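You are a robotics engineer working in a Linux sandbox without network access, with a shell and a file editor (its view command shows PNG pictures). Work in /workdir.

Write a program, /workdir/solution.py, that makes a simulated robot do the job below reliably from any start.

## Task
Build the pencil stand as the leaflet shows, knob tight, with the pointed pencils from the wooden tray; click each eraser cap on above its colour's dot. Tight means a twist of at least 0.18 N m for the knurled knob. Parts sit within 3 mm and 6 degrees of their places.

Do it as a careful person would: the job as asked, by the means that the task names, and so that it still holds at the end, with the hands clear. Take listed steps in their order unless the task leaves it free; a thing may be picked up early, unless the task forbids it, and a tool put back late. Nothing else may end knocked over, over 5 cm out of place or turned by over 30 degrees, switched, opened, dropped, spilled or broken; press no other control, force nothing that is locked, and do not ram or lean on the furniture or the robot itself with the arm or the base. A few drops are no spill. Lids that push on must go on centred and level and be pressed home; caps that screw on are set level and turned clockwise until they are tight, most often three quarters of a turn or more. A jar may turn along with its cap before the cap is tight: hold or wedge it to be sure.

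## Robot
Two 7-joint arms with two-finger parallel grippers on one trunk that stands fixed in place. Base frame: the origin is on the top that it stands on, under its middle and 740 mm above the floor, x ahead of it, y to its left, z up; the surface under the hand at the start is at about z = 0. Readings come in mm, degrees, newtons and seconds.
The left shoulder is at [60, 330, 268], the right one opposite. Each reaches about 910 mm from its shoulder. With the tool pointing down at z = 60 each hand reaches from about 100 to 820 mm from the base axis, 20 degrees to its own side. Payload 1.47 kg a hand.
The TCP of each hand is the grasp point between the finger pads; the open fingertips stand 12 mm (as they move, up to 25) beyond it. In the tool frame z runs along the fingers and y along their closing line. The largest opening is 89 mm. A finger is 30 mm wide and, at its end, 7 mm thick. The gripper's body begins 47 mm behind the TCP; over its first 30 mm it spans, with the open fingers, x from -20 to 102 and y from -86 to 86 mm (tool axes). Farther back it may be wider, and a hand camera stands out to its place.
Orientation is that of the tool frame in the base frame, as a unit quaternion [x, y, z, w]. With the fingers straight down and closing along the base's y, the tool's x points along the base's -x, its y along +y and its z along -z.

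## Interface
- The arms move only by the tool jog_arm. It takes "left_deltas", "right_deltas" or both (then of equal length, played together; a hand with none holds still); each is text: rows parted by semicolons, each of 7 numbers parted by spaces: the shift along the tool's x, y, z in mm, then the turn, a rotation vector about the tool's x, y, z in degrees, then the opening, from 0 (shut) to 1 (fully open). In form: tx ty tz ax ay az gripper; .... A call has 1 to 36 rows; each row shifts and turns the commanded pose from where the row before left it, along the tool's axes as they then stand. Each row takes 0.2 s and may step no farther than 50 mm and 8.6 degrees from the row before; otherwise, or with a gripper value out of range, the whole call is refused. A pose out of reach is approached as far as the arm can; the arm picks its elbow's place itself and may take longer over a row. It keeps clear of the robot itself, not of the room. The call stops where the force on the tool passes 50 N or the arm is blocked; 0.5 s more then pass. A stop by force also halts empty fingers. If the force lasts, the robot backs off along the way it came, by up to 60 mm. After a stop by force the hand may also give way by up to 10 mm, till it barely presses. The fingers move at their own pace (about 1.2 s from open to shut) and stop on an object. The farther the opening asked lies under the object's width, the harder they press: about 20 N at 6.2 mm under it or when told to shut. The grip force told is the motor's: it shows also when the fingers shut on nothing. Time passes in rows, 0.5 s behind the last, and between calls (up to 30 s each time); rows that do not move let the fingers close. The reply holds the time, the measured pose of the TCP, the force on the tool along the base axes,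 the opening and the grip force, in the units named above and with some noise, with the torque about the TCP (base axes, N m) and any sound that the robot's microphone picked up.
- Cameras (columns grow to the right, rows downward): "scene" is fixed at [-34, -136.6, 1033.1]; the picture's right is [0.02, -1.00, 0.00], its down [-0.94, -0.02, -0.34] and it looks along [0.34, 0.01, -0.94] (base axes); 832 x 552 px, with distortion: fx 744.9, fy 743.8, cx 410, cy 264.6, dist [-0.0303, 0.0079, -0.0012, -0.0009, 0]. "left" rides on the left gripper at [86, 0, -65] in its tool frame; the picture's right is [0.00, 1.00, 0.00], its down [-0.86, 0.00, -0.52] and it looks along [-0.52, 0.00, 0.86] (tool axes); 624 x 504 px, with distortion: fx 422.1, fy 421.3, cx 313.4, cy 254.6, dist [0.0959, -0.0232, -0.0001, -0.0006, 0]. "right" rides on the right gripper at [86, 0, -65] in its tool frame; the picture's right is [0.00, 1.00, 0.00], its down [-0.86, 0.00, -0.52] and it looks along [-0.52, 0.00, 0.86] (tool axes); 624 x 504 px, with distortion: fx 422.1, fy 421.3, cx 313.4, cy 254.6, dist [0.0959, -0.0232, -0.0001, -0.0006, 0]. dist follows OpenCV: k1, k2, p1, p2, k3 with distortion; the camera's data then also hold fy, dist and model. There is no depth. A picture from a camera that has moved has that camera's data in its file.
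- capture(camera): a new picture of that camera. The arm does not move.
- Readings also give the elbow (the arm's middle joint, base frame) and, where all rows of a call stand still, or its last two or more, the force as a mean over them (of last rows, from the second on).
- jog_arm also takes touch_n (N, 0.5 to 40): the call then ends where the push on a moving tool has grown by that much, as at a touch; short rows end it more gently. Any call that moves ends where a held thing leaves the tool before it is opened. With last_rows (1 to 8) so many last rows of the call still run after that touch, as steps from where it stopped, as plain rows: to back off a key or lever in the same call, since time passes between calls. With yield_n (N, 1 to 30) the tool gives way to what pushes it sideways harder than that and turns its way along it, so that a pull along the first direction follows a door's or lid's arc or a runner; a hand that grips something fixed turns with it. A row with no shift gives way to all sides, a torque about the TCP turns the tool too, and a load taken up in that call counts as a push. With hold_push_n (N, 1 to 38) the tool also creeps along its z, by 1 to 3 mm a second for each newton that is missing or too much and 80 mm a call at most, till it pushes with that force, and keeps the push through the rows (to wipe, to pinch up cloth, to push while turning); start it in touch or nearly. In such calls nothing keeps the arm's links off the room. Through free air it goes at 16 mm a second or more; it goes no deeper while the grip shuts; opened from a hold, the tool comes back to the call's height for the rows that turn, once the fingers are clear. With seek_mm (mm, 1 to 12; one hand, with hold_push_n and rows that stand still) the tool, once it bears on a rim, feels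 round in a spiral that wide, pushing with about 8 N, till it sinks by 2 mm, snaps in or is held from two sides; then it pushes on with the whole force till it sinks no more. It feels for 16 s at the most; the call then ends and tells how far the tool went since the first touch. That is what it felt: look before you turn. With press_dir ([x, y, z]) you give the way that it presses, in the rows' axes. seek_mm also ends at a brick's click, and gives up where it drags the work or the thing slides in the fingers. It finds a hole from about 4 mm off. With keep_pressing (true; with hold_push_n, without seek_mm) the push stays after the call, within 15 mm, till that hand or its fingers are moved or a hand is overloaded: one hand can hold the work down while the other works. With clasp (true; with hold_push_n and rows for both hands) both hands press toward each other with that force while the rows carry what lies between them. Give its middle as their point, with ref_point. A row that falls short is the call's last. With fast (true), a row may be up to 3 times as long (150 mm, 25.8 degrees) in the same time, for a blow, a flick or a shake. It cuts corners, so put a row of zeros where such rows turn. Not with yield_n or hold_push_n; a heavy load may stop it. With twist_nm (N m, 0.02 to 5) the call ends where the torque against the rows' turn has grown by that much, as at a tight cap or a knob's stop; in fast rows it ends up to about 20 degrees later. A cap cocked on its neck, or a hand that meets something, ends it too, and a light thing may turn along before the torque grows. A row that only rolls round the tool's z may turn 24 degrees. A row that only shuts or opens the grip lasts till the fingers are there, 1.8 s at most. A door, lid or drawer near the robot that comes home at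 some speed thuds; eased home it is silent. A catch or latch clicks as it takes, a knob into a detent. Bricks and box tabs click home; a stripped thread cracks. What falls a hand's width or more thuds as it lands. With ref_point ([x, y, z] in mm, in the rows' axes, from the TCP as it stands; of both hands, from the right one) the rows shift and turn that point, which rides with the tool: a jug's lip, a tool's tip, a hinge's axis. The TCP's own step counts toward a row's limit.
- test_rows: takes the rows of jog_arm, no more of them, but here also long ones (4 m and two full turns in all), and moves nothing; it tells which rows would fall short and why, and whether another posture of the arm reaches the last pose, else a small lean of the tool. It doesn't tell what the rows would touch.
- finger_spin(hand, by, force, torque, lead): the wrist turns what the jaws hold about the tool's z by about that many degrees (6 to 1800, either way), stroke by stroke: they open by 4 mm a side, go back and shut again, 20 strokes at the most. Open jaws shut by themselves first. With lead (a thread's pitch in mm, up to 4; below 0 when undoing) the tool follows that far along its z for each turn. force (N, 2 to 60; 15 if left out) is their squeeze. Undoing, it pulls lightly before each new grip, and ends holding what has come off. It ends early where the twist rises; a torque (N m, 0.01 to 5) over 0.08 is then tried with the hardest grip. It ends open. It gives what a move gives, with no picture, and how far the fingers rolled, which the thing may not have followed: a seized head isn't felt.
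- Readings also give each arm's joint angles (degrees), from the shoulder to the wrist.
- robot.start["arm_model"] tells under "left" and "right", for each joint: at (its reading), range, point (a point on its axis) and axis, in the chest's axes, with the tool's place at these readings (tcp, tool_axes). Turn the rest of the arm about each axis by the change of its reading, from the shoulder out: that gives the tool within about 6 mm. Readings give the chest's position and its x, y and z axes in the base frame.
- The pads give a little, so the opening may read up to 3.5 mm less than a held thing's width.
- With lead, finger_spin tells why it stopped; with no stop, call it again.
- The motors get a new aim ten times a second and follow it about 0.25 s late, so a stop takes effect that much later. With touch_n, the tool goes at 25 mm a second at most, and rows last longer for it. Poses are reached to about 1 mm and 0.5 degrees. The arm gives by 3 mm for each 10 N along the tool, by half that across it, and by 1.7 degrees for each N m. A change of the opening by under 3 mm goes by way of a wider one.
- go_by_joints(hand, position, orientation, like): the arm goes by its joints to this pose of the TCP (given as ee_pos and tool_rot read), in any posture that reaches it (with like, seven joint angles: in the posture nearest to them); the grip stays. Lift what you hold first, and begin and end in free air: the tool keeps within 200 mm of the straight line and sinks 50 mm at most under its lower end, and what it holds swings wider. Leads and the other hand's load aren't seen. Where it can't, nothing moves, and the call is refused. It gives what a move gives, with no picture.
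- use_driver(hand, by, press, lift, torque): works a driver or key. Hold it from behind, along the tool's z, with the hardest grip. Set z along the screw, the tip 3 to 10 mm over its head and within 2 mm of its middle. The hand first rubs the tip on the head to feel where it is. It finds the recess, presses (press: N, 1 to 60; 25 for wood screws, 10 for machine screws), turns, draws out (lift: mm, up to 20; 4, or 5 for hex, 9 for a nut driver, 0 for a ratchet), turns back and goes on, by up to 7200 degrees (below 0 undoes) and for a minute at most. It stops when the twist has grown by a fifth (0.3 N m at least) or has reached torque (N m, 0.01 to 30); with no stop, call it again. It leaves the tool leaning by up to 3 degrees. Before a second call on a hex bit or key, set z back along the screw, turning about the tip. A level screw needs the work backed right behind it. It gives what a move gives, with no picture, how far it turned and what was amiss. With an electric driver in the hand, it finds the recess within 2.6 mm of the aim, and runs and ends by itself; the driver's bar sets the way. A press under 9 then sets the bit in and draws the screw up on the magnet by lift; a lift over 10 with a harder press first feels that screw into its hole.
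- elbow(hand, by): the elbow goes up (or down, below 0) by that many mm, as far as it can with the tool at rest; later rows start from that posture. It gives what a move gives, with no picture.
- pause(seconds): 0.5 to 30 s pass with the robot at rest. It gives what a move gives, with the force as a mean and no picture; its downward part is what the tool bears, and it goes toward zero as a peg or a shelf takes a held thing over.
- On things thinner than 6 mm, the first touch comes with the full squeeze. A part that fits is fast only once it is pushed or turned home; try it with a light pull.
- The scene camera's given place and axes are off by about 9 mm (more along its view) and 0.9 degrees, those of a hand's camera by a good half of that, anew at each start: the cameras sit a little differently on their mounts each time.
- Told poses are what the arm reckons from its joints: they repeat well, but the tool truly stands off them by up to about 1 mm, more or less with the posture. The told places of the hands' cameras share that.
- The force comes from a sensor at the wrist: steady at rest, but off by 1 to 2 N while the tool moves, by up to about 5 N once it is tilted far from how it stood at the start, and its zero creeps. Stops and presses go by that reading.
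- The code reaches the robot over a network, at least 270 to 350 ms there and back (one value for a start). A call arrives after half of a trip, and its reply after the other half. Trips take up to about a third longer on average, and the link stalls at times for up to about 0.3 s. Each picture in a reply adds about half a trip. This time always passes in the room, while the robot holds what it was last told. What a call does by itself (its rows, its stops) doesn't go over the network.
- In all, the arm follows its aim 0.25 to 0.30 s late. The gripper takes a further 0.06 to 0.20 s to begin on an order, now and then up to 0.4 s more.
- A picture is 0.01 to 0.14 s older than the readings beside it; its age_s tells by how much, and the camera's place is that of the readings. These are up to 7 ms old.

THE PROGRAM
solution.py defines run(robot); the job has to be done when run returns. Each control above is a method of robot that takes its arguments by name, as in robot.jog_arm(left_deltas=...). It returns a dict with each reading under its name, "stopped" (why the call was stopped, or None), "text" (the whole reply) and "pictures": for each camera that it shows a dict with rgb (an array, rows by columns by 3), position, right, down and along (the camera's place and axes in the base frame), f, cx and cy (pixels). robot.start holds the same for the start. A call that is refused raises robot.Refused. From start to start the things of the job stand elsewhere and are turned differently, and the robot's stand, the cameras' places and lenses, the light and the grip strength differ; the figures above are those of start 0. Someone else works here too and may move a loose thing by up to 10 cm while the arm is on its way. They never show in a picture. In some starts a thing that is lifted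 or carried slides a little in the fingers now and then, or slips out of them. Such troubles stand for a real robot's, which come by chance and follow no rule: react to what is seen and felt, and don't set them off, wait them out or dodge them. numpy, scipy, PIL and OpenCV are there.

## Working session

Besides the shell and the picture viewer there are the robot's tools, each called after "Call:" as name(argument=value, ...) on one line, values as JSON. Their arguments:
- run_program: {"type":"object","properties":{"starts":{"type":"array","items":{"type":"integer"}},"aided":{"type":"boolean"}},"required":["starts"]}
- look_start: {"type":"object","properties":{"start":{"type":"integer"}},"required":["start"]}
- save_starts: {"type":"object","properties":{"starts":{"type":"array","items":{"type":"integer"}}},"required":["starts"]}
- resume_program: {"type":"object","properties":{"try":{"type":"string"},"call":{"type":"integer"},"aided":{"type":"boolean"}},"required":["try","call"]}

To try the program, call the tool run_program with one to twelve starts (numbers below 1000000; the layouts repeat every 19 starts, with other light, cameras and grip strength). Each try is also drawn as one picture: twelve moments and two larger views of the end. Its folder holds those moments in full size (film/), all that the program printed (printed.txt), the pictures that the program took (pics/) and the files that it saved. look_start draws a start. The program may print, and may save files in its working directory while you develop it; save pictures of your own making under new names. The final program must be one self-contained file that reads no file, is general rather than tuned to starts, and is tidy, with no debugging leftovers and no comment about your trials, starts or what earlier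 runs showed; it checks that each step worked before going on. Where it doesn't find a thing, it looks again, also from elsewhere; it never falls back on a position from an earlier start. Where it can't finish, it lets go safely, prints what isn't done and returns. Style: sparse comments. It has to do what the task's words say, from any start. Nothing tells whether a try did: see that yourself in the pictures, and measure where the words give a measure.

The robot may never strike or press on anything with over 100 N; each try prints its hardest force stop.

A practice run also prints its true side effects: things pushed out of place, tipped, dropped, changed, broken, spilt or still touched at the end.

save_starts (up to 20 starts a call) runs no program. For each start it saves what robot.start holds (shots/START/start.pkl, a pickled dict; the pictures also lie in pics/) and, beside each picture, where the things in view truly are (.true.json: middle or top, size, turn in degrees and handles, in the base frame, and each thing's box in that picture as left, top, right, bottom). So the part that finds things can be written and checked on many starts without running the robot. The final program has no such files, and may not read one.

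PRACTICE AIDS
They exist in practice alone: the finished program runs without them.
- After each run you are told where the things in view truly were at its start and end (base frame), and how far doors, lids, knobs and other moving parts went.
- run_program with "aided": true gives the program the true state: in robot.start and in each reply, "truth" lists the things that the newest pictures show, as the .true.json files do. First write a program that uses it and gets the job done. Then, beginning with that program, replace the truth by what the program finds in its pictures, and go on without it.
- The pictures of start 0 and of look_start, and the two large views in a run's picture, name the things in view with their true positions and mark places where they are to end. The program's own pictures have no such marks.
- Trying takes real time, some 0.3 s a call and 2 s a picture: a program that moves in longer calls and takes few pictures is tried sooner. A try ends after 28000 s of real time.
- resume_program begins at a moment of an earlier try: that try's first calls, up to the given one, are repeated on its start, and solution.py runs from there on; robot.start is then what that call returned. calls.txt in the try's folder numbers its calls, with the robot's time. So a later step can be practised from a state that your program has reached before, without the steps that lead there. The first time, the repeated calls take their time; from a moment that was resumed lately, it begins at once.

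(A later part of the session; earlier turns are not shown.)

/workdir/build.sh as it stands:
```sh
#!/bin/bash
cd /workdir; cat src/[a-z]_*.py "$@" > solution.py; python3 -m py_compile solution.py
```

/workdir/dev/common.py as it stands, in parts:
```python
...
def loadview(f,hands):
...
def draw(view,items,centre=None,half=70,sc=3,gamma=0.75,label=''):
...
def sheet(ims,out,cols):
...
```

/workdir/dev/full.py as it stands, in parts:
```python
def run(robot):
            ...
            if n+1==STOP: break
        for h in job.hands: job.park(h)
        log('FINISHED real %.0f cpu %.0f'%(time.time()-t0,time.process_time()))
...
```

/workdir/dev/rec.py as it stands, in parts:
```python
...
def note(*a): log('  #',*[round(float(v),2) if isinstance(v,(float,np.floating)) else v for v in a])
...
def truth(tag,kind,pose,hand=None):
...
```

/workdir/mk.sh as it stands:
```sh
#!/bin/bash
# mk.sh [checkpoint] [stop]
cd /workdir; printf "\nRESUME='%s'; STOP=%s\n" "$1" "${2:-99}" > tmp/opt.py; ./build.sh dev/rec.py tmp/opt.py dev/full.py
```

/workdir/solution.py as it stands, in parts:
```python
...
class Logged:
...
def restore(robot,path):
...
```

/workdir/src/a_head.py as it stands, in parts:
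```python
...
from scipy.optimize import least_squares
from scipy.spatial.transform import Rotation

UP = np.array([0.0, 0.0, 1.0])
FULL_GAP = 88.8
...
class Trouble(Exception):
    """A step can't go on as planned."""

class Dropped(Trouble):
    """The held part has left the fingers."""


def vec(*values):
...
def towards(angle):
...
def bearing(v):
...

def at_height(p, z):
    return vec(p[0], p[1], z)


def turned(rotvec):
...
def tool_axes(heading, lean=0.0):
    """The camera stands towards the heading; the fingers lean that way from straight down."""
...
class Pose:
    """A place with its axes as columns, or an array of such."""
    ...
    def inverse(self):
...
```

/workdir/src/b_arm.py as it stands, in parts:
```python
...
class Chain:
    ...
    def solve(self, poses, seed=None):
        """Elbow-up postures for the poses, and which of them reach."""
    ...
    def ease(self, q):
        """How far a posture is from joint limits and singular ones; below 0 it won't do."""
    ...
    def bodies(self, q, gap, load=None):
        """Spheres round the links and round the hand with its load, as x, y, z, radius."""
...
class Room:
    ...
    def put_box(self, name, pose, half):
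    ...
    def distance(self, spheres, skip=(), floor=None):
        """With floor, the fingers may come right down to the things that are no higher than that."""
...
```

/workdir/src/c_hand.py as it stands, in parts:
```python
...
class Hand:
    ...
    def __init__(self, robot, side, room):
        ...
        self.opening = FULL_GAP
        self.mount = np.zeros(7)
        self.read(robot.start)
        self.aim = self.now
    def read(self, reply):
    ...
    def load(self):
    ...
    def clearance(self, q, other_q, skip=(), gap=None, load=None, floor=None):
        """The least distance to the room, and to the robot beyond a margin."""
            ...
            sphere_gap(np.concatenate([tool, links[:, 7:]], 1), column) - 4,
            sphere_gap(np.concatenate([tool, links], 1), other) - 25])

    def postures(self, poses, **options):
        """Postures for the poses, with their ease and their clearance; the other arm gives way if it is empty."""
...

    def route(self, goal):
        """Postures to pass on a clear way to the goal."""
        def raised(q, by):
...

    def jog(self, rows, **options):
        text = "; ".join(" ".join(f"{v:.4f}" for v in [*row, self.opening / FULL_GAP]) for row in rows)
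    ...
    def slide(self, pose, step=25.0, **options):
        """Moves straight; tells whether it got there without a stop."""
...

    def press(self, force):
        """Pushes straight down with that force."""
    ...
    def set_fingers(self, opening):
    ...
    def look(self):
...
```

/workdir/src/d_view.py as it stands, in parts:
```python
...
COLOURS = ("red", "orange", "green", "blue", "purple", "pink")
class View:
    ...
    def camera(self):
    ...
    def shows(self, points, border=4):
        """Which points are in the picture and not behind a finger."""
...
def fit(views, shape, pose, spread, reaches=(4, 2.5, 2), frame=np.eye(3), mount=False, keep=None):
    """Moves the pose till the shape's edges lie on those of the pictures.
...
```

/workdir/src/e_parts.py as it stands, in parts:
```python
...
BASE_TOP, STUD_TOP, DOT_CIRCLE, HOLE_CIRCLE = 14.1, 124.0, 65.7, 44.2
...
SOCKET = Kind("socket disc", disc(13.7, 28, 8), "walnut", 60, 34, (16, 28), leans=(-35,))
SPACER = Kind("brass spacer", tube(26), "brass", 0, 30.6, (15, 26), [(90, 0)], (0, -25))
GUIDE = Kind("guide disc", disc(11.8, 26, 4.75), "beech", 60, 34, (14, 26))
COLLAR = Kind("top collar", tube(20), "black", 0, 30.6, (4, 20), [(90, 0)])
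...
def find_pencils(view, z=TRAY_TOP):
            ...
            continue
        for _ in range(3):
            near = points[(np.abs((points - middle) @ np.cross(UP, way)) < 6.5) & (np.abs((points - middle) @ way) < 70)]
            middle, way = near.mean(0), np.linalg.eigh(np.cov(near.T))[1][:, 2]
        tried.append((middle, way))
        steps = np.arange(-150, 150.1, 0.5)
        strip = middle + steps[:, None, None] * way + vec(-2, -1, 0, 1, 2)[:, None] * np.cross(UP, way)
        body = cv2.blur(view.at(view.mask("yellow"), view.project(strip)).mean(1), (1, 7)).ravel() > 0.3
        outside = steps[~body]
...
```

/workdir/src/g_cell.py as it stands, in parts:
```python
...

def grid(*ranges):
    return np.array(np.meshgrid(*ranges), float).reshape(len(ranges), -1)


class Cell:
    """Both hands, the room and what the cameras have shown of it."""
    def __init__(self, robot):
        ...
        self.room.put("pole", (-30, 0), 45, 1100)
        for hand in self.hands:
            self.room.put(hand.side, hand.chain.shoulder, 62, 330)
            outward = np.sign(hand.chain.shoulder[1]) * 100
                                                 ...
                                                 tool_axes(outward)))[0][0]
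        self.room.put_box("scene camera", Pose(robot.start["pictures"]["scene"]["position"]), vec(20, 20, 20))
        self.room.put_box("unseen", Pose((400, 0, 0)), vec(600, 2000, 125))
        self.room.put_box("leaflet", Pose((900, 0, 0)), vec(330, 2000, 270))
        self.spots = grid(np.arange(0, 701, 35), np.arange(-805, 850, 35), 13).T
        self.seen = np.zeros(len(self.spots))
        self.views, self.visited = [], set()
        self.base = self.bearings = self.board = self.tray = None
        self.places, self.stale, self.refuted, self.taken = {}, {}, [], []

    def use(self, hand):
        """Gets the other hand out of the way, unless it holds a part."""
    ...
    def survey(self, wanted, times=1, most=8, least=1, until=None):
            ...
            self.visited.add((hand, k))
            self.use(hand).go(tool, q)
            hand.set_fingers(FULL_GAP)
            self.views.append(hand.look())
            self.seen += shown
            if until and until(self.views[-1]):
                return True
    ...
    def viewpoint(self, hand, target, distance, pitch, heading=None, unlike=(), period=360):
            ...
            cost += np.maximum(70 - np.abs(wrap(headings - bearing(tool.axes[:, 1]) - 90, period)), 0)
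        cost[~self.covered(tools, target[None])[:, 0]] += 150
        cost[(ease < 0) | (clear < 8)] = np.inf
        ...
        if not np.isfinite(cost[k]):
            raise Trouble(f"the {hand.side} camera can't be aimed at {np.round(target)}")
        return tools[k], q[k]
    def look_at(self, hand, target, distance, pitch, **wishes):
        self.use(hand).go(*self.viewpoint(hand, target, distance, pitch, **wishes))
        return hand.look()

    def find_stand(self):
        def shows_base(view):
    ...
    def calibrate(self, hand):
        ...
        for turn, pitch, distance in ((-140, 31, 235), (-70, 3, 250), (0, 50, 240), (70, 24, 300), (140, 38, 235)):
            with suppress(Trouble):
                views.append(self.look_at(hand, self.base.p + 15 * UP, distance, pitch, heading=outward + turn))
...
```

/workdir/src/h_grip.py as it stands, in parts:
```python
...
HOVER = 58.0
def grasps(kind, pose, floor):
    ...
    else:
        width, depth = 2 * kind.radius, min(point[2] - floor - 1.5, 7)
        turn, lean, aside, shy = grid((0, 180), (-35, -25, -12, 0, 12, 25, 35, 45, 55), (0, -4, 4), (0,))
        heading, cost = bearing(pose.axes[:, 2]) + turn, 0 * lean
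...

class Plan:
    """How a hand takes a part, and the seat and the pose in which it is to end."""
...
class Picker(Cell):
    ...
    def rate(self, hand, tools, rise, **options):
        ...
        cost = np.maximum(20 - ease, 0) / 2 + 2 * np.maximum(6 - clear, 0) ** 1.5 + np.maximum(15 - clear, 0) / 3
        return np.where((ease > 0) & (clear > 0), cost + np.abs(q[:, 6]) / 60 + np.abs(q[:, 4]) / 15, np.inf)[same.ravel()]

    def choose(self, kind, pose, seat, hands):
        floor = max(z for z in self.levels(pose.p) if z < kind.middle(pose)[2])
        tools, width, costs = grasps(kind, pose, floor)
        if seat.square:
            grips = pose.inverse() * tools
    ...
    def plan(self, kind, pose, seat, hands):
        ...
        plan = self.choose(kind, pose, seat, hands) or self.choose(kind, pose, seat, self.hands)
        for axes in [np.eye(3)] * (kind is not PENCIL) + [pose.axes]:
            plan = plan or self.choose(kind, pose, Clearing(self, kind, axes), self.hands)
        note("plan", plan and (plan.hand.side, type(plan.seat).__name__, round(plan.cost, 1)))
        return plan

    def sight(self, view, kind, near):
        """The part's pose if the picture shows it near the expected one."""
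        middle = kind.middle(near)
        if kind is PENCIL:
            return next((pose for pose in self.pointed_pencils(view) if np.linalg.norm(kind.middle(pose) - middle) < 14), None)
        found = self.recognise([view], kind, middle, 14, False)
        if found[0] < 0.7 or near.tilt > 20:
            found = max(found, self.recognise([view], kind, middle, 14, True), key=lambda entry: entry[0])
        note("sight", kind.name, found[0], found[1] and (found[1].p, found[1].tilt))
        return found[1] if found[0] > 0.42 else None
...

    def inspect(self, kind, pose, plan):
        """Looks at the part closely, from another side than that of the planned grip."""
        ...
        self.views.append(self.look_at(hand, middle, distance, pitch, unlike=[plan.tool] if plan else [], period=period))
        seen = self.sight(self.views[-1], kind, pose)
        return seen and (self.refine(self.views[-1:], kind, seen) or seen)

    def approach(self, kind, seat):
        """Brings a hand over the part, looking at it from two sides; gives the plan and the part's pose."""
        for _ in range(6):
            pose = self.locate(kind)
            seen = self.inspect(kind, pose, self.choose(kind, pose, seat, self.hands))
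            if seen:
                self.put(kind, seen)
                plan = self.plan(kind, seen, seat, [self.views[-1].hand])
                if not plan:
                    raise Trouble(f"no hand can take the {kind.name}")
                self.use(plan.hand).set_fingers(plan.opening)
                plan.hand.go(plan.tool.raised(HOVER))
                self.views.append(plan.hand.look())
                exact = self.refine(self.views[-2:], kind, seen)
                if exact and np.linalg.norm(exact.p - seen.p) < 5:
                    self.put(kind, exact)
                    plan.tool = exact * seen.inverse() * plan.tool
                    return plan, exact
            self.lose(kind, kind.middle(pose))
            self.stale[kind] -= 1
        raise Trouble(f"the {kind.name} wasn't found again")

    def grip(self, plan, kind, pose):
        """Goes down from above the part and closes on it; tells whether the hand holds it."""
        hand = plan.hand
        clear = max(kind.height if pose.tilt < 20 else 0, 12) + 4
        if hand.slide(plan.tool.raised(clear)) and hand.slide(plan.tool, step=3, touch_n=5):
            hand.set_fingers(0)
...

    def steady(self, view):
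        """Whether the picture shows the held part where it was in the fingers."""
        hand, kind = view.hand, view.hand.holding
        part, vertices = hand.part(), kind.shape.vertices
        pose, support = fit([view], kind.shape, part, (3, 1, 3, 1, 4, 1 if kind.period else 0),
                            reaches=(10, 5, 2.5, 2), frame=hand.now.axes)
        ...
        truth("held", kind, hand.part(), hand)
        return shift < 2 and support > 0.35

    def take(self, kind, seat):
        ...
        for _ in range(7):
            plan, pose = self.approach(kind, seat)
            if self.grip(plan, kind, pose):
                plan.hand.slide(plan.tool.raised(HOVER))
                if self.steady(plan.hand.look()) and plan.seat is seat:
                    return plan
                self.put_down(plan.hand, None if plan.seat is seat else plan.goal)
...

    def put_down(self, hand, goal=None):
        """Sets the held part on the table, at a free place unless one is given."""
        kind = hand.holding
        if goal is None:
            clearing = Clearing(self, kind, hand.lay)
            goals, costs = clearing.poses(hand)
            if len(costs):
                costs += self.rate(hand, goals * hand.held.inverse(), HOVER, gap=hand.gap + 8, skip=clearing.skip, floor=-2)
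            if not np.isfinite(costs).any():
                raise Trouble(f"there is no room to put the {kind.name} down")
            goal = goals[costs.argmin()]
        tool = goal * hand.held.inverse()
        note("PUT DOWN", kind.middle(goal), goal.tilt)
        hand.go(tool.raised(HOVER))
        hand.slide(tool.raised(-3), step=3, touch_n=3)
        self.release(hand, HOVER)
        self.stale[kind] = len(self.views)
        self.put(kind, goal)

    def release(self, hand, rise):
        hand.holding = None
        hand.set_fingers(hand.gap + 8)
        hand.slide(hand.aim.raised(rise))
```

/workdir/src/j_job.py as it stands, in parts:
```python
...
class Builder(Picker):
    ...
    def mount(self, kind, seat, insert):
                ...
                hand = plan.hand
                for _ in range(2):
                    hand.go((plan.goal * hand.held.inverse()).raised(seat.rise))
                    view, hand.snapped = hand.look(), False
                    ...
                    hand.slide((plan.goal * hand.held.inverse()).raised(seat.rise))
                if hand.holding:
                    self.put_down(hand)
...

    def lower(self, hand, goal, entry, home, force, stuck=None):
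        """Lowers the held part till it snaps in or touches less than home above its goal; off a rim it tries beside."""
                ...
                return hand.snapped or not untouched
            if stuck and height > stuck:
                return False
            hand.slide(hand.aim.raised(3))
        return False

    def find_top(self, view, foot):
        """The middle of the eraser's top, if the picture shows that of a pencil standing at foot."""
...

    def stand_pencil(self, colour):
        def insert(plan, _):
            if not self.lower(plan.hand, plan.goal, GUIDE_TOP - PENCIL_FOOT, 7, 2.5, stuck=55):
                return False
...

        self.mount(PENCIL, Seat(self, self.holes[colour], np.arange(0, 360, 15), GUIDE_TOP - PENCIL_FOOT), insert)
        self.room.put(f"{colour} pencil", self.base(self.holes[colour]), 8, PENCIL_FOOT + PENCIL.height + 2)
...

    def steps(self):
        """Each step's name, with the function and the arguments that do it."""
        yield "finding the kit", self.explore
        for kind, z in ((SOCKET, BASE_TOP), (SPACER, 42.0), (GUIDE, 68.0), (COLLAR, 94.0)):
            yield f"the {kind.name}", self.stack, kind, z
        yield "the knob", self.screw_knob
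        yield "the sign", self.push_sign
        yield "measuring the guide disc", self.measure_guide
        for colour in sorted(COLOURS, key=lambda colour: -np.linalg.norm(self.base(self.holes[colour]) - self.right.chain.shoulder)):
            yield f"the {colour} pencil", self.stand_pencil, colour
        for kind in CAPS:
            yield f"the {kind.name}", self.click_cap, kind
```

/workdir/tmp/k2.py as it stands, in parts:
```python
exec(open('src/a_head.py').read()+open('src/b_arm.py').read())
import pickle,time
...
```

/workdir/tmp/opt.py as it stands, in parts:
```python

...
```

```bash
cd /workdir && cat > tmp/lay.py <<'E'
import json,glob,pickle,numpy as np
for s in range(19):
    st=pickle.load(open(f'shots/{s}/start.pkl','rb'))
    T={}
    for f in glob.glob(f'shots/{s}/**/*.true.json',recursive=True):
        d=json.load(open(f)); d=d if isinstance(d,list) else d.get('things',d)
        for t in d: T[(t['name'],tuple(np.round(t['centre'])))]=t
    g=lambda w:[tuple(int(v) for v in k[1][:2]) for k in T if w in k[0]]
    P=np.array(g('pointed') or [(0,0)]); C=np.array(g('cap')+g('sign')+g('knob')+g('spacer')+g('collar') or [(0,0)])
    print(s,'cam',np.round(st['pictures']['scene']['position']).astype(int).tolist(),'sh',np.round(st['arm_model']['left']['point'][0]).astype(int).tolist(),'sock',g('socket'),'guide',g('guide'),'pen',P.min(0),P.max(0),'small',len(C),C.min(0),C.max(0))
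E
python3 tmp/lay.py; cat tmp/gd.py dev/common.py; ls runs/016_start8 | grep -v "^v_\|^cp"; ls runs/016_start8/film | head -3
```

```text
0 cam [-34, -137, 1033] sh [60, 330, 0] sock [(285, 70)] guide [(285, 210)] pen [ 275 -459] [ 325 -241] small 8 [119 -28] [528 287]
1 cam [-82, -980, 797] sh [60, 330, 0] sock [(199, -188)] guide [(39, -147)] pen [ 212 -745] [ 288 -534] small 8 [ 268 -321] [552  64]
2 cam [-48, 142, 1384] sh [60, 330, 0] sock [(285, 270)] guide [(323, 418)] pen [ 222 -251] [267 -32] small 8 [141 -21] [594 411]
3 cam [67, 41, 1113] sh [60, 330, 0] sock [(292, 375)] guide [(71, 459)] pen [ 283 -243] [346 -29] small 8 [247 282] [583 520]
4 cam [56, 653, 619] sh [60, 330, 0] sock [(288, 55)] guide [(116, 179)] pen [ 316 -477] [ 334 -254] small 8 [ 175 -101] [569 308]
5 cam [-137, -8, 1077] sh [60, 330, 0] sock [(147, 143)] guide [(182, 369)] pen [ 213 -363] [ 323 -168] small 8 [ 265 -146] [568 385]
6 cam [0, -44, 1034] sh [60, 330, 0] sock [(223, 276)] guide [(186, 439)] pen [ 307 -267] [331 -44] small 8 [351  25] [606 494]
7 cam [-24, -1284, 1001] sh [60, 330, 0] sock [] guide [(286, 0)] pen [ 177 -667] [ 229 -449] small 9 [ 202 -491] [504 146]
8 cam [90, 695, 619] sh [60, 330, 0] sock [(295, 56)] guide [(292, 259)] pen [ 238 -471] [ 272 -250] small 8 [ 132 -133] [628 287]
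9 cam [-247, 952, 1092] sh [60, 330, 0] sock [(292, 362)] guide [(79, 503)] pen [ 245 -192] [289  28] small 8 [313 170] [566 600]
10 cam [85, -206, 1122] sh [60, 330, 0] sock [(290, 61)] guide [(110, 144)] pen [ 266 -506] [ 338 -294] small 8 [ 285 -221] [564 328]
11 cam [-120, 839, 770] sh [60, 330, 0] sock [(217, 369)] guide [(62, 539)] pen [ 293 -174] [335  46] small 8 [307 172] [595 614]
12 cam [88, 956, 670] sh [60, 330, 0] sock [(219, 372)] guide [(285, 510)] pen [ 186 -165] [289  34] small 8 [116 163] [652 590]
13 cam [44, 78, 1050] sh [60, 330, 0] sock [(203, 314)] guide [(227, 495)] pen [ 213 -223] [231   0] small 8 [317  17] [565 536]
14 cam [122, -591, 388] sh [60, 330, 0] sock [(330, 459)] guide [(282, 607)] pen [202 -81] [217 142] small 8 [164 368] [588 742]
15 cam [162, -678, 648] sh [60, 330, 0] sock [(285, 270)] guide [(191, 441)] pen [ 273 -261] [355 -53] small 8 [ 93 136] [642 502]
16 cam [177, -948, 713] sh [60, 330, 0] sock [(307, -42)] guide [(179, 137)] pen [ 282 -584] [ 316 -362] small 8 [ 161 -298] [659 203]
17 cam [59, -172, 1094] sh [60, 330, 0] sock [(232, 107)] guide [(101, 201)] pen [ 331 -400] [ 344 -177] small 8 [ 20 -69] [535 326]
18 cam [-70, -167, 1080] sh [60, 330, 0] sock [(290, 159)] guide [(281, 317)] pen [ 317 -409] [ 354 -188] small 8 [178  17] [561 395]
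exec(open('/workdir/dev/common.py').read())
rows=[]
for f in sorted(glob.glob('runs/016_*/rec.pkl'))+sorted(glob.glob('runs/015_*/rec.pkl')):
    t=open(f,'rb'); st=pickle.load(t); ch={s:Chain(st,s) for s in ('left','right')}
    while True:
        try: n,r=pickle.load(t)
        except EOFError: break
        if isinstance(r,str) or n in('capture','pause'): continue
        b={s:ch[s].bodies(np.array(r[s+'_joint angles']),r[s+'_finger_gap']) for s in ch}
        for s,o in (('left','right'),('right','left')):
            g=[sphere_gap(b[s][1],b[o][0])[0],sphere_gap(b[s][0][:,4:],b[o][0])[0]]
            sh=ch[o].shoulder; tl=b[s][1][0]
            col=(np.linalg.norm(tl[:,:2]-sh[:2],axis=1)-tl[:,3]).min()
            tcp=np.array(r[s+'_ee_pos'])
            if min(g)<90: rows.append((round(min(g)),np.round(g),round(col),f[5:-8],s,tcp.round(),r[s+'_finger_gap'],'MEET' if 'meet' in r['text'] else ''))
rows.sort(key=lambda r:r[0])
last=None
for r in rows[:60]:
    if (r[3],r[0],r[-1])!=last: print(*r[1:])
    last=(r[3],r[0],r[-1])
import sys, pickle, glob, json, os, time
exec(''.join(open(f).read() for f in sorted(glob.glob('/workdir/src/[a-z]_*.py'))))
np.set_printoptions(precision=2,suppress=True,linewidth=200)
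class FakeHand:
    def __init__(s,side): s.side=side; s.mount=np.zeros(7); s.load=None
def loadview(f,hands):
    d=pickle.load(open(f,'rb'))
    h=hands.setdefault(d['side'],FakeHand(d['side']))
    h.tcp,h.tool,h.gap=d['tcp'],d['tool'],d['gap']
    if 'new' not in d:
        p=d['pic']; h.tcp=np.array(p['position'])-np.array([p['right'],p['down'],p['along']]).T@CAMERA_AXES.T@CAMERA_PLACE
    if 'mount' in d and not getattr(h,'fixed',0): h.mount=np.r_[d['mount'],0][:7]
    h.now=Pose(h.tcp,h.tool); v=View(d['pic'],h); v.d=d; v.name=f
    return v
def draw(view,items,centre=None,half=70,sc=3,gamma=0.75,label=''):
    im=(255*(view.rgb[:,:,::-1]/255.)**gamma).astype(np.uint8)
    if centre is None: o=np.zeros(2); im=cv2.resize(im,None,fx=sc,fy=sc,interpolation=cv2.INTER_CUBIC)
    else:
        o=np.round(view.project(centre))-half
        im=cv2.getRectSubPix(im,(2*half+1,2*half+1),tuple(map(float,o+half))); im=cv2.resize(im,None,fx=sc,fy=sc,interpolation=cv2.INTER_CUBIC)
    for sh,pose in items:
        m=sh.marks(view,pose)
        for u in view.project(pose(sh.points(m))):
            cv2.circle(im,tuple(int(v) for v in np.round(((u-o+.5)*sc-.5)*16)),16 if sc>1.5 else 8,(255,255,0),-1,cv2.LINE_AA,4)
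    cv2.putText(im,label,(3,12),0,0.4,(0,255,255),1)
    return im
def sheet(ims,out,cols):
    h=max(i.shape[0] for i in ims); w=max(i.shape[1] for i in ims)
    ims=[np.pad(i,((0,h-i.shape[0]),(0,w-i.shape[1]),(0,0))) for i in ims]
    while len(ims)%cols: ims.append(ims[0]*0)
    cv2.imwrite(out,np.vstack([np.hstack(ims[k:k+cols]) for k in range(0,len(ims),cols)]))
def note(*a): print('  #',*[round(float(v),2) if isinstance(v,(float,np.floating)) else v for v in a])
calls.txt
film
film.png
log.txt
pics
printed.txt
rec.pkl
solution.py
00_0s.png
01_0s.png
02_7s.png
```

```bash
cd /workdir && ls runs/016_start14/film runs/016_start14/pics | head -30; python3 - <<'E'
import cv2,glob,numpy as np
fs=[sorted(glob.glob(f'/workdir/runs/016_start{s}/film/*'))[-1] for s in (14,8)]
print(fs,[cv2.imread(f).shape for f in fs])
im=cv2.imread('/workdir/runs/016_start14/film.png'); print(im.shape)
cv2.imwrite('/workdir/tmp/a.png',cv2.resize(im,None,fx=0.6,fy=0.6,interpolation=cv2.INTER_AREA))
E
```

```text
runs/016_start14/film:
00_0s.png
01_23s.png
02_48s.png
03_73s.png
04_96s.png
05_131s.png
06_159s.png
07_203s.png
08_254s.png
09_318s.png
10_503s.png
11_609s.png

runs/016_start14/pics:
000_left.json
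000_left.png
000_right.json
000_right.png
000_scene.json
000_scene.png
006_right.json
006_right.png
010_right.json
010_right.png
018_left.json
018_left.png
022_left.json
022_left.png
027_left.json
['/workdir/runs/016_start14/film/11_609s.png', '/workdir/runs/016_start8/film/11_18s.png'] [(400, 640, 3), (400, 640, 3)]
(1000, 1280, 3)
```

View /workdir/tmp/a.png

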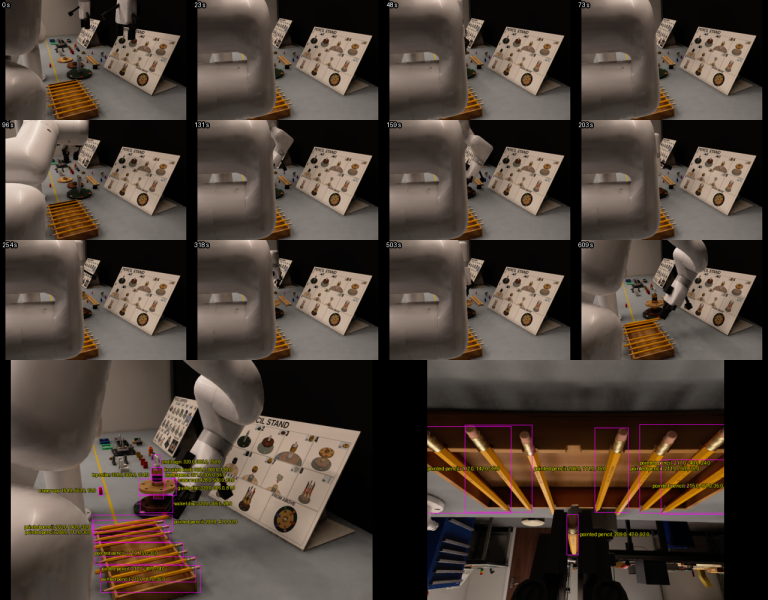

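```bash
cd /workdir && cat > tmp/sc.py <<'E'
exec(open('/workdir/dev/common.py').read())
ims=[]
for d in sorted(glob.glob('runs/01[3-6]_*')):
    try: st=pickle.load(open(d+'/rec.pkl','rb'))
    except Exception: continue
    cam=np.array(st['pictures']['scene']['position']); n=0
    for f in sorted(glob.glob(d+'/v_*.pkl')):
        v=loadview(f,{})
        for p,tag in ((cam,'cam'),(at_height(cam,0),'foot')):
            loc=(p-v.camera()[0])@v.camera()[1]
            if loc[2]>0 and v.shows(p,30) and n<1 and (tag=='cam' or abs(cam[1])>500):
                n+=1; ims.append(draw(v,[],p,110,1,0.6,f'{d[5:]} {tag}')); print(d,f[-16:],tag,cam.round(),loc.round())
sheet(ims[:10],'tmp/a.png',5)
E
python3 tmp/sc.py
```

```text
Traceback (most recent call last):
  File "/workdir/tmp/sc.py", line 6, in <module>
    cam=np.array(st['pictures']['scene']['position']); n=0
                 ~~~~~~~~~~~~~~^^^^^^^^^
KeyError: 'scene'
```

View /workdir/tmp/a.png

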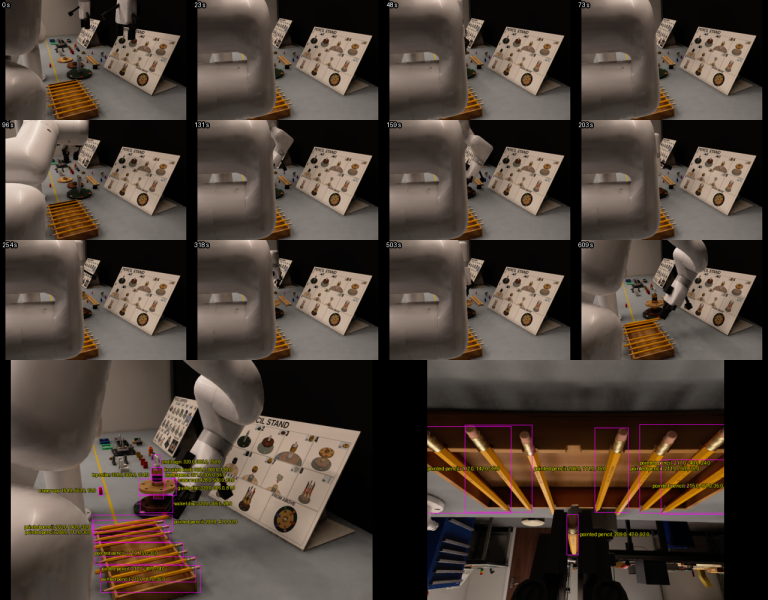

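```bash
cd /workdir && sed -i "s/runs\/01\[3-6\]_\*/runs\/01[56]_*/" tmp/sc.py && python3 tmp/sc.py
```

```text
runs/016_start11 /v_021_mount.pkl foot [-120.  839.  770.] [ 14. 177. 856.]
runs/016_start12 /v_049_mount.pkl foot [ 88. 956. 670.] [235. 340. 824.]
runs/016_start9 017_approach.pkl foot [-247.  952. 1092.] [-399.  238.  779.]
```

View /workdir/tmp/a.png

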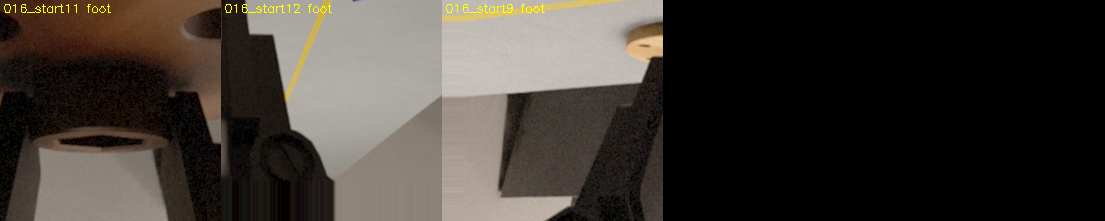

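```bash
cd /workdir && cp -r src tmp/src_016 && python3 - <<'E'
import re
def sub(f,a,b,n=1):
    s=open(f).read(); assert s.count(a)>=1,(f,a); assert n!=1 or s.count(a)==1,(f,a,s.count(a)); open(f,'w').write(s.replace(a,b))
def between(f,a,b,new):
    s=open(f).read(); i=s.index(a); j=s.index(b,i+1) if b else len(s); open(f,'w').write(s[:i]+new+s[j:])
sub('src/a_head.py','from scipy.spatial.transform','from scipy.sparse.csgraph import dijkstra\nfrom scipy.spatial.transform')
sub('src/a_head.py','''class Dropped(Trouble):''','''class Blocked(Trouble):
    """The arm doesn't get to a pose."""


class Dropped(Trouble):''')
sub('src/a_head.py','''def at_height(''','''def grid(*ranges):
    return np.array(np.meshgrid(*ranges), float).reshape(len(ranges), -1)


def at_height(''')
between('src/g_cell.py','def grid(','class Cell','')
f='src/c_hand.py'
sub(f,'''        self.mount = np.zeros(7)
''','''        self.mount, self.setbacks, self.random = np.zeros(7), [], np.random.default_rng(0)
''')
sub(f,'other) - 25])','other) - 55])')
between(f,'    def route(self','    def jog(','''    def dislike(self, poses):
        """A cost for each pose that is near to those at which the hand has failed."""
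        cost = np.zeros(poses.axes.shape[:-2])
        for setback in self.setbacks:
            alike = (poses.axes * setback.axes).sum((-1, -2)) > 2.75
            cost += (np.linalg.norm(poses.p - setback.p, axis=-1) < 75) * (12 + 60 * alike)
        return cost

    def detours(self, ends):
        """Postures above the two ends and scattered between them."""
        poses = self.chain.pose(np.repeat(ends, 60, 0))
        rises = self.random.uniform(15, 280, (120, 1))
        shifts = rises * (UP + self.random.normal(0, 0.4, (120, 3)) * (np.arange(120) % 3 > 0)[:, None])
        above, reached = self.chain.solve(Pose(poses.p + shifts, poses.axes), np.repeat(ends, 60, 0))
        above = above[reached]
        mixed = np.vstack([ends, above])[self.random.integers(len(above) + 2, size=(2, 240))]
        share, scatter = self.random.random((2, 240, 1))
        between = mixed[0] * share + mixed[1] * (1 - share) + scatter * self.random.normal(0, (25, 25, 0, 25, 20, 30, 40), (240, 7))
        q = np.vstack([above, between])
        return q[self.chain.ease(q) > -5]

    def route(self, goal, berth):
        """Postures to pass on a way to the goal that keeps that far from things, except near its ends."""
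        def margins(q):
            away = np.linalg.norm(self.chain.pose(q).p[:, None] - places, axis=2) + np.abs(q[:, None] - ends).max(2)
            return self.clearance(q, self.other.q, load=load) - np.minimum((away / 4 + spare).min(1) - 3, berth)

        def passable(a, b):
            way = np.linspace(a, b, 3 + int(np.abs(b - a).max() / 2))
            return margins(way[1::5]).min() >= 0 and margins(way).min() >= 0

        ends, load = np.array([self.q, goal]), self.load()
        places, spare = self.chain.pose(ends).p, self.clearance(ends, self.other.q, load=load)
        if passable(*ends):
            return [goal]
        nodes = self.detours(ends)
        nodes = np.vstack([ends, nodes[margins(nodes) > 0]])
        lengths = np.linalg.norm((nodes[:, None] - nodes) * vec(1.5, 1.5, 1, 1, 0.7, 0.7, 0.4), axis=2) + 20
        tested, doubt = {}, np.zeros(len(nodes))
        for _ in range(250):
            _, before = dijkstra(lengths + doubt, indices=1, return_predecessors=True)
            way = [0]
            while way[-1] > 1 or len(way) == 1:
                way.append(before[way[-1]])
            if way[-1] < 0:
                break
            for a, b in zip(way, way[1:]):
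                if (a, b) not in tested:
                    tested[a, b] = passable(nodes[a], nodes[b])
                if not tested[a, b]:
                    lengths[a, b] = lengths[b, a] = np.inf
                    doubt[[a, b]] += 15
                    break
            else:
                return list(nodes[way[1:]])
        return None

    def go(self, pose, q=None):
        """Moves by the joints on a clear way; if it is stopped, it tries a wider one."""
        if q is None:
            (q,), (ease,), _ = self.postures(pose)
            if ease < -4:
                raise Blocked(f"the {self.side} arm can't reach {np.round(pose.p)}")
        self.parked = False
        for berths in ((18, 10, 4, -4), (55, 35)):
            stops = next(filter(None, (self.route(q, berth) for berth in berths)), None)
            if stops and all(self.swing(stop, pose if stop is stops[-1] else None) for stop in stops):
                return
        self.setbacks.append(pose)
        raise Blocked(f"the {self.side} arm finds no way to {np.round(pose.p)}")

    def swing(self, q, pose=None):
        count = int(np.ceil(max(abs(q[0] - self.q[0]) / 60, np.abs(q - self.q)[1:6].max() / 80, 0.01)))
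        *stages, last = np.linspace(self.q, q, count + 1)[1:]
        return all(self.reach(like) for like in stages) and self.reach(last, pose)

    def reach(self, like, pose=None):
        pose = pose or self.chain.pose(like)[0]
        try:
            self.read(self.robot.go_by_joints(hand=self.side, position=pose.p.tolist(), like=like.tolist(),
                                              orientation=Rotation.from_matrix(pose.axes).as_quat().tolist()))
            arrived = not self.stopped and np.linalg.norm(self.now.p - pose.p) < 8
        except self.robot.Refused:
            way = self.chain.pose(np.linspace(self.q, like, 2 + int(np.abs(like - self.q).max() / 15)))
            arrived = all(self.slide(stop) for stop in [*way[1:-1], pose])
        self.aim = pose if arrived else self.now
        return arrived

''')
sub(f,'''    def press(self''','''    def circle(self, centre, radius):
        """Spirals in to the centre."""
        spiral = np.r_[radius / 2, np.linspace(radius, 0.5, 34), 0][:, None] * towards(np.arange(36) * 40)
        shifts = np.diff(np.vstack([self.aim.p, centre + spiral]), axis=0) @ self.aim.axes
        stopped = self.jog(np.c_[shifts, 0 * shifts])["stopped"]
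        self.aim = self.now if stopped else Pose(centre, self.aim.axes)

    def press(self''')
f='src/g_cell.py'
between(f,'''        for hand in self.hands:
            self.room.put(hand.side''','        self.spots =','''        self.room.put_box("scene camera", Pose(robot.start["pictures"]["scene"]["position"]), vec(20, 20, 20))
        self.room.put_box("unseen", Pose((400, 0, 0)), vec(600, 2000, 125))
        self.room.put_box("leaflet", Pose((900, 0, 0)), vec(330, 2000, 270))
        for hand in self.hands:
            self.room.put(hand.side, hand.chain.shoulder, 62, 330)
            hand.parking = self.parking_for(hand)
''')
sub(f,'''    def use(self, hand):''','''    def parking_for(self, hand):
        """A posture with the arm swung outward as far as the room allows."""
        best = -np.inf, None
        for azimuth, radius in grid((100, 80, 60, 40), (400, 480, 330)).T:
            outward = np.sign(hand.chain.shoulder[1]) * np.linspace(30, azimuth, 20)
            q, _ = hand.chain.solve(Pose(at_height(hand.chain.shoulder, 400) + radius * towards(outward), tool_axes(outward)))
            clear = self.room.distance(np.concatenate(hand.chain.bodies(q, FULL_GAP), 1), [hand.side, "leaflet"]).min()
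            best = max(best, (min(clear, 40) + azimuth / 3, q[-1]), key=lambda entry: entry[0])
        return best[1]

    def use(self, hand):''')
sub(f,'''            self.use(hand).go(tool, q)
            hand.set''','''            try:
                self.use(hand).go(tool, q)
            except Blocked:
                continue
            hand.set''')
sub(f,'''        cost[~self.covered(''','''        cost += hand.dislike(tools) * 2
        cost[~self.covered(''')
sub(f,'''raise Trouble(f"the {hand.side} camera''','''raise Blocked(f"the {hand.side} camera''')
between(f,'''        self.use(hand).go(*self.viewpoint''','    def find_stand','''        for _ in range(3):
            with suppress(Blocked):
                self.use(hand).go(*self.viewpoint(hand, target, distance, pitch, **wishes))
                return hand.look()
        raise Blocked(f"the {hand.side} camera doesn't get to see {np.round(target)}")

''')
sub(f,'with suppress(Trouble):','with suppress(Blocked):')
sub(f,'self.base = self.bearings = self.board = self.tray = None','self.base = self.bearings = self.board = self.tray = self.notch = None')
E
grep -n "def spheres" -A6 src/e_parts.py | head -8
```

```text
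38:    def spheres(self):
39-        if self.radius > 50:
40-            return np.c_[ring(45, 7, count=16), np.full(16, 11)]
41-        count = int(np.ceil(self.height / 2 / self.radius))
42-        return np.array([(0, 0, (k + 0.5) * self.height / count, 1.25 * self.radius) for k in range(count)])
43-
44-    def rest(self, axes):
```

```bash
cd /workdir && cat > tmp/ed.py <<'E'
def sub(f,a,b,n=1):
    f='/workdir/src/'+f if '/' not in f else f
    s=open(f).read(); assert s.count(a)>=1,(f,a); assert n!=1 or s.count(a)==1,(f,a,s.count(a)); open(f,'w').write(s.replace(a,b))
def between(f,a,b,new):
    f='/workdir/src/'+f if '/' not in f else f
    s=open(f).read(); i=s.index(a); j=s.index(b,i+1) if b else len(s); open(f,'w').write(s[:i]+new+s[j:])
E
python3 - <<'E'
exec(open('/workdir/tmp/ed.py').read())
f='h_grip.py'
sub(f,'''    else:
        width, depth = 2 * kind.radius,''','''    elif kind is PENCIL and point[2] < 20:
        point, width, depth = kind.middle(pose), kind.width, 2.5
        turn, lean, aside, shy = grid((0, 180), 0, 0, 0)
        heading, cost = bearing(pose.axes[:, 2]) + turn, 0 * lean
    else:
        width, depth = 2 * kind.radius,''')
sub(f,'''class Plan:''','''class Notch:
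    """The place in the tray from which the last pencil was taken."""

    square, rise, skip, floor = False, HOVER, ["unseen", "pencils"], 0.0

    def __init__(self, cell):
        self.pencil = cell.notch

    def poses(self, hand):
        if not self.pencil:
            return None, np.zeros(0)
        both = Pose([(0, 0, 0), PENCIL.height * UP], turned([(0, 0, 0), (180, 0, 0)]))
        return self.pencil * both, vec(0, 3)


class Plan:''')
sub(f,'''        return np.where((ease > 0) & (clear > 0), cost + np.abs(q[:, 6]) / 60 + np.abs(q[:, 4]) / 15, np.inf)[same.ravel()]
''','''        cost += np.abs(q[:, 6]) / 60 + np.abs(q[:, 4]) / 15 + hand.dislike(tools[first])
        return np.where((ease > 0) & (clear > 0), cost, np.inf)[same.ravel()]
''')
sub(f,'''        floor = max(z for z in self.levels(pose.p) if z < kind.middle(pose)[2])
        tools, width, costs = grasps(kind, pose, floor)
''','''        floor = max((z for z in self.levels(pose.p) if z < kind.middle(pose)[2]), default=0.0)
        tools, width, costs = grasps(kind, pose, floor)
        if not len(costs) or (kind is PENCIL and kind.middle(pose)[2] < 20 and isinstance(seat, Seat)):
            return None
''')
between(f,'''        for axes in [np.eye(3)] *''','''        note("plan"''','''        if kind is PENCIL:
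            plan = plan or self.choose(kind, pose, Notch(self), self.hands)
        else:
            for axes in (np.eye(3), pose.axes):
                plan = plan or self.choose(kind, pose, Clearing(self, kind, axes), self.hands)
''')
between(f,'    def sight(','    def inspect(','''    def sight(self, views, kind, near):
        """The part's pose if the pictures show it near the expected one, standing or fallen."""
        middle, fallen = kind.middle(near), near.tilt > 20
        if kind is PENCIL:
            return next((pose for pose in self.pointed_pencils(views[-1]) if np.linalg.norm(kind.middle(pose) - middle) < 14), None)
        score, pose = self.recognise(views, kind, middle, 14, fallen)
        if score < 0.75 or fallen:
            other = self.recognise(views, kind, middle, 14, not fallen)
            score, pose = other if other[0] > score + 0.12 * (len(views) < 2) else (score, pose)
        note("sight", kind.name, len(views), score, pose and (pose.p, pose.tilt))
        return pose if score > 0.42 else None

    def refine(self, views, kind, pose):
        spin = 8 if kind.period or pose.tilt > 20 else 0
        rise = 0 if kind is PENCIL and pose.p[2] < 20 else 0.4 * len(views) ** 2
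        pose, support = fit(views, kind.shape, pose, (3, 3, rise, 0, 0, spin), reaches=(6, 3, 2))
        note("refined", kind.name, kind.middle(pose), pose.yaw, pose.tilt, support); truth("", kind, pose)
        return pose if support > 0.3 else None

''')
sub(f,'seen = self.sight(self.views[-1], kind, pose)','seen = self.sight(self.views[-1:], kind, pose)')
between(f,'    def approach(','    def grip(','''    def approach(self, kind, seat):
        """Brings a hand over the part, looking at it from two sides; gives the plan and the part's pose."""
        for _ in range(8):
            pose = self.locate(kind)
            seen = self.inspect(kind, pose, self.choose(kind, pose, seat, self.hands))
            if seen:
                self.put(kind, seen)
                plan = self.plan(kind, seen, seat, [self.views[-1].hand])
                if not plan:
                    raise Trouble(f"no hand can take the {kind.name}")
                self.use(plan.hand).set_fingers(plan.opening)
                plan.hand.go(plan.tool.raised(HOVER))
                self.views.append(plan.hand.look())
                again = kind.falls and self.sight(self.views[-2:], kind, seen)
                if again and abs(again.tilt - seen.tilt) > 20:
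                    self.put(kind, again)
                    continue
                exact = self.refine(self.views[-2:], kind, seen)
                if exact and np.linalg.norm(exact.p - seen.p) < 5:
                    self.put(kind, exact)
                    plan.tool = exact * seen.inverse() * plan.tool
                    return plan, exact
            self.lose(kind, kind.middle(pose))
            self.stale[kind] -= 1
        raise Trouble(f"the {kind.name} wasn't found again")

''')
between(f,'''        if hand.slide(plan.tool.raised(clear))''','    def steady(','''        flat = kind is PENCIL and pose.p[2] < 20
        arrived = hand.slide(plan.tool.raised(clear)) and hand.slide(plan.tool.raised(-4 * flat), step=3, touch_n=5 - 2 * flat)
        if arrived or (flat and np.linalg.norm(hand.now.p - plan.tool.p) < 3):
            hand.set_fingers(0)
            note("gripped", hand.gap, plan.width, hand.now.p - plan.tool.p)
            if -min(4, plan.width / 2) < hand.gap - plan.width < 2:
                hand.holding, hand.grip_gap, hand.lay = kind, hand.gap, pose.axes
                hand.held = Pose((hand.now.inverse() * pose).p * (1, 0, 1), (plan.tool.inverse() * pose).axes)
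                self.remove(kind)
                if kind is PENCIL:
                    self.taken.append((kind.middle(pose), len(self.views)))
                    if not flat and abs(pose.axes[:, 2] @ self.tray.axes[:, 1]) < 0.02:
                        self.notch = pose
                return True
            hand.set_fingers(plan.opening)
        hand.setbacks.append(plan.tool)
        hand.slide(plan.tool.raised(HOVER))
        return False

''')
sub(f,'''        part, vertices = hand.part(), kind.shape.vertices
''','''        if kind is PENCIL:
            truth("held", kind, hand.part(), hand)
            return True
        part, vertices = hand.part(), kind.shape.vertices
''')
sub(f,'return shift < 2 and support > 0.35','return shift < 2 and support > 0.3')
between(f,'''            plan, pose = self.approach(kind, seat)''','''            if self.grip(plan''','''            try:
                plan, pose = self.approach(kind, seat)
            except Blocked:
                continue
''')
between(f,'    def put_down(','    def release(','''    def put_down(self, hand, goal=None):
        """Sets the held part down, at a free place unless one is given."""
        kind = hand.holding
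        if goal is None:
            for place in [Notch(self)] * (kind is PENCIL) + [Clearing(self, kind, hand.lay)]:
                goals, costs = place.poses(hand)
                if len(costs):
                    costs += self.rate(hand, goals * hand.held.inverse(), HOVER, gap=hand.gap + 8, skip=place.skip, floor=-2)
                if np.isfinite(costs).any():
                    goal = goals[costs.argmin()]
                    break
            else:
                raise Trouble(f"there is no room to put the {kind.name} down")
        tool = goal * hand.held.inverse()
        note("PUT DOWN", kind.middle(goal), goal.tilt)
        hand.go(tool.raised(HOVER))
        hand.slide(tool.raised(-1 if kind is PENCIL else -3), step=3, touch_n=3)
        self.release(hand, HOVER)
        self.stale[kind] = len(self.views)
        self.put(kind, goal)

''')
f='j_job.py'
between(f,'''                for _ in range(2):
                    hand.go((plan.goal''','''                if hand.holding:''','''                with suppress(Blocked):
                    for _ in range(1 if kind is PENCIL else 2):
                        hand.go((plan.goal * hand.held.inverse()).raised(seat.rise))
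                        view, hand.snapped = hand.look(), False
                        if not self.steady(view) or insert(plan, view):
                            break
                        hand.slide((plan.goal * hand.held.inverse()).raised(seat.rise))
''')
sub(f,'home, force, stuck=None)','home, force)')
sub(f,'''            if stuck and height > stuck:
                return False
''','')
sub(f,'''    def find_top(''','''    def feed(self, hand, goal):
        """Feeds the held pencil through the guide disc; circling with its point in the hole centres it there."""
        def sink(aside):
            untouched = hand.slide(Pose(tool.p + aside - 8 * UP, tool.axes), step=3, touch_n=2.5)
            note("sunk", aside, hand.part().p - goal.p, untouched)
            return np.nan if untouched else hand.part().p[2] - goal.p[2]

        tool, entry = goal * hand.held.inverse(), GUIDE_TOP - PENCIL_FOOT
        hand.slide(tool.raised(entry + 8))
        tool.p += at_height(goal.p - hand.part().p, 0)
        across = tool.axes[:, 1]
        for sway in np.outer((0, 7, -7), np.cross(UP, across)):
            hand.slide(Pose(tool.p + sway, tool.axes).raised(entry + 8))
            height = sink(sway)
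            if not height > entry - 10:
                break
            hand.slide(hand.aim.raised(8))
        for aside in np.outer((0, 1.8, -1.8, 0), across):
            if not 9 < height <= entry - 10:
                break
            hand.slide(hand.aim.raised(1.8))
            hand.circle(tool.p + aside + (height + 1.8) * UP + at_height(hand.aim.p - hand.now.p, 0), 5)
            height = sink(aside)
        return height <= 9

    def find_top(''')
sub(f,'if not self.lower(plan.hand, plan.goal, GUIDE_TOP - PENCIL_FOOT, 7, 2.5, stuck=55):','if not self.feed(plan.hand, plan.goal):')
E
grep -n "PECK\|circle" runs/018_start10/log.txt | head -5; grep -n "lowered" -B3 -A2 runs/014_start0/log.txt | grep -v view | cut -c1-220 | tail -30
```

```text
28:PECK 0.0 0.0 R 5 before 0.1 0.1  at 0.1 -0.0  h 33.9 PASS
34:PECK 2.5 0.0 R 5 before 2.9 0.1  at 2.0 0.0  h 33.3 PASS
40:PECK 0.0 0.0 R 5 before -0.1 -0.8  at 0.0 -0.5  h 34.1 PASS
46:PECK -2.5 0.0 R 5 before -3.1 -0.6  at -3.1 -0.8  h 34.3 PASS
52:PECK 0.0 0.0 R 5 before -1.2 -0.6  at -1.2 -1.3  h 33.8 PASS
```

```bash
cd /workdir && python3 - <<'E'
exec(open('/workdir/tmp/ed.py').read())
sub('j_job.py','''            hand.slide(hand.aim.raised(1.8))
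            hand.circle(tool.p + aside + (height + 1.8) * UP + at_height(hand.aim.p - hand.now.p, 0), 5)
''','''            hand.slide(Pose(tool.p + aside, tool.axes).raised(height + 1.8))
            hand.circle(5)
''')
between('c_hand.py','    def circle(','    def press(','''    def circle(self, radius):
        """Swings out by the radius and spirals back in."""
        spiral = np.r_[0, radius / 2, np.linspace(radius, 0.5, 34), 0][:, None] * towards(np.arange(37) * 40)
        shifts = np.diff(spiral, axis=0) @ self.aim.axes
        if self.jog(np.c_[shifts, 0 * shifts])["stopped"]:
            self.aim = self.now

''')
E
./mk.sh "" 99 && cat > tmp/rt.py <<'E'
import os,sys,time
os.chdir('/workdir/tmp/w')
exec(open('/workdir/solution.py').read())
def log(*a): print(*a)
for s in (1,6,8,13,14,15):
    job=restore(Logged.__new__(Logged),f'cp_fail_{s}.pkl'); h,goal=job.fail
    h.random=np.random.default_rng(0); h.setbacks=[]
    print(s,h.side,h.q.round(),goal.round(),h.clearance(np.array([h.q,goal]),h.other.q,load=h.load()), 'park',[job.parking_for(x).round()[[0,1,3]] for x in job.hands])
    for berth in (18,10,4,-4):
        t=time.time(); r=h.route(goal,berth); print('   ',berth,r and [x.round().astype(int).tolist() for x in r[:-1]],round(time.time()-t,1))
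        if r: break
E
python3 tmp/rt.py
```

```text
1 right [129. -57.   1. 171.  -9.  71. -62.] [ 81. -37.   0. 171.  15.  62.  34.] [57.7   5.53] park [array([-100.,  -14.,  103.]), array([-100.,  -14.,  103.])]
    18 [[83, -42, 0, 173, 34, 88, 15]] 0.4
6 right [  30.   35.    4.   68.   40.  113. -127.] [ 81.  23.   0. 119. -61.  33. -72.] [23.32 -5.08] park [array([-100.,  -14.,  103.]), array([-100.,  -14.,  103.])]
    18 None 2.0
    10 [[62, 9, 2, 79, -14, 57, -127], [75, 2, 0, 126, -46, 38, -95]] 1.5
8 left [  41.   23.    2.   72.   18.  129. -154.] [-100.  -14.    0.  103.    0.   91.    0.] [96.86 -9.9 ] park [array([-60., -14., 103.]), array([-100.,  -14.,  103.])]
    18 [[-110, -34, 0, 64, -15, 141, -35]] 1.4
13 right [  76.   13.    5.  126.  -29.   20. -134.] [67. 46.  0. 76. 39. 65. 70.] [-9.02 33.4 ] park [array([-100.,  -14.,  103.]), array([-100.,  -14.,  103.])]
    18 [[53, 7, 5, 106, -32, 65, -155]] 0.5
14 right [ 45.  25.   2. 105.  23.  78.  32.] [ 52.  44.   0.  58.  57.  77. -96.] [39.88 20.28] park [array([-100.,  -14.,  103.]), array([-100.,  -14.,  103.])]
    18 [[46, 41, 0, 58, 52, 68, -86]] 0.3
15 right [  67.    8.    3.   86.    4.   94. -152.] [-100.  -14.    0.  103.    0.   91.    0.] [37.12 56.07] park [array([-100.,  -14.,  103.]), array([-40., -14., 103.])]
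    18 [[-98, -17, 0, 58, 11, 75, -27]] 1.3
```

```bash
cd /workdir && python3 - <<'E'
exec(open('/workdir/tmp/ed.py').read())
f='j_job.py'
sub(f,'''    def stand_pencil(self, colour):
''','''    def stand_pencil(self):
''')
sub(f,'''        self.mount(PENCIL, Seat(''','''        empty = [colour for colour in COLOURS if f"{colour} pencil" not in self.room.cylinders]
        colour = max(empty, key=lambda colour: np.linalg.norm(self.base(self.holes[colour]) - self.right.chain.shoulder))
        self.mount(PENCIL, Seat(''')
between(f,'    def steps(',None,'''    def steps(self):
        """Each step's name, with the function and the arguments that do it."""
        stacked = (SOCKET, BASE_TOP), (SPACER, 42.0), (GUIDE, 68.0), (COLLAR, 94.0)
        return [("finding the kit", self.explore),
                *[(kind.name, self.stack, kind, z) for kind, z in stacked],
                ("knob", self.screw_knob), ("sign", self.push_sign), ("finding the holes", self.measure_guide),
                *[(f"pencil {number}", self.stand_pencil) for number in range(1, 7)],
                *[(kind.name, self.click_cap, kind) for kind in CAPS]]

    def withdraw(self):
        """Sets down what is still held and takes the hands away."""
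        for hand in self.hands:
            with suppress(Trouble):
                if hand.holding:
                    self.put_down(hand)
            with suppress(Trouble):
                if hand.holding:
                    hand.slide(hand.aim.raised(-hand.now.p[2]), step=4, touch_n=3)
                    self.release(hand, HOVER)
            hand.holding = None
        for hand in self.hands:
            with suppress(Trouble):
                self.park(hand)


def run(robot):
    job = Builder(robot)
    steps = job.steps()
    for done, (_, step, *arguments) in enumerate(steps):
        try:
            step(*arguments)
        except (Trouble, robot.Refused) as trouble:
            print(f"Stopped: {trouble}. Not done: {', '.join(name for name, *_ in steps[done:])}.")
            break
    else:
        print("The pencil stand is built.")
    job.withdraw()
''')
sub('/workdir/dev/full.py','for h in job.hands: job.park(h)','job.withdraw()')
E
./mk.sh "" 99
```

```text
(no output)
```

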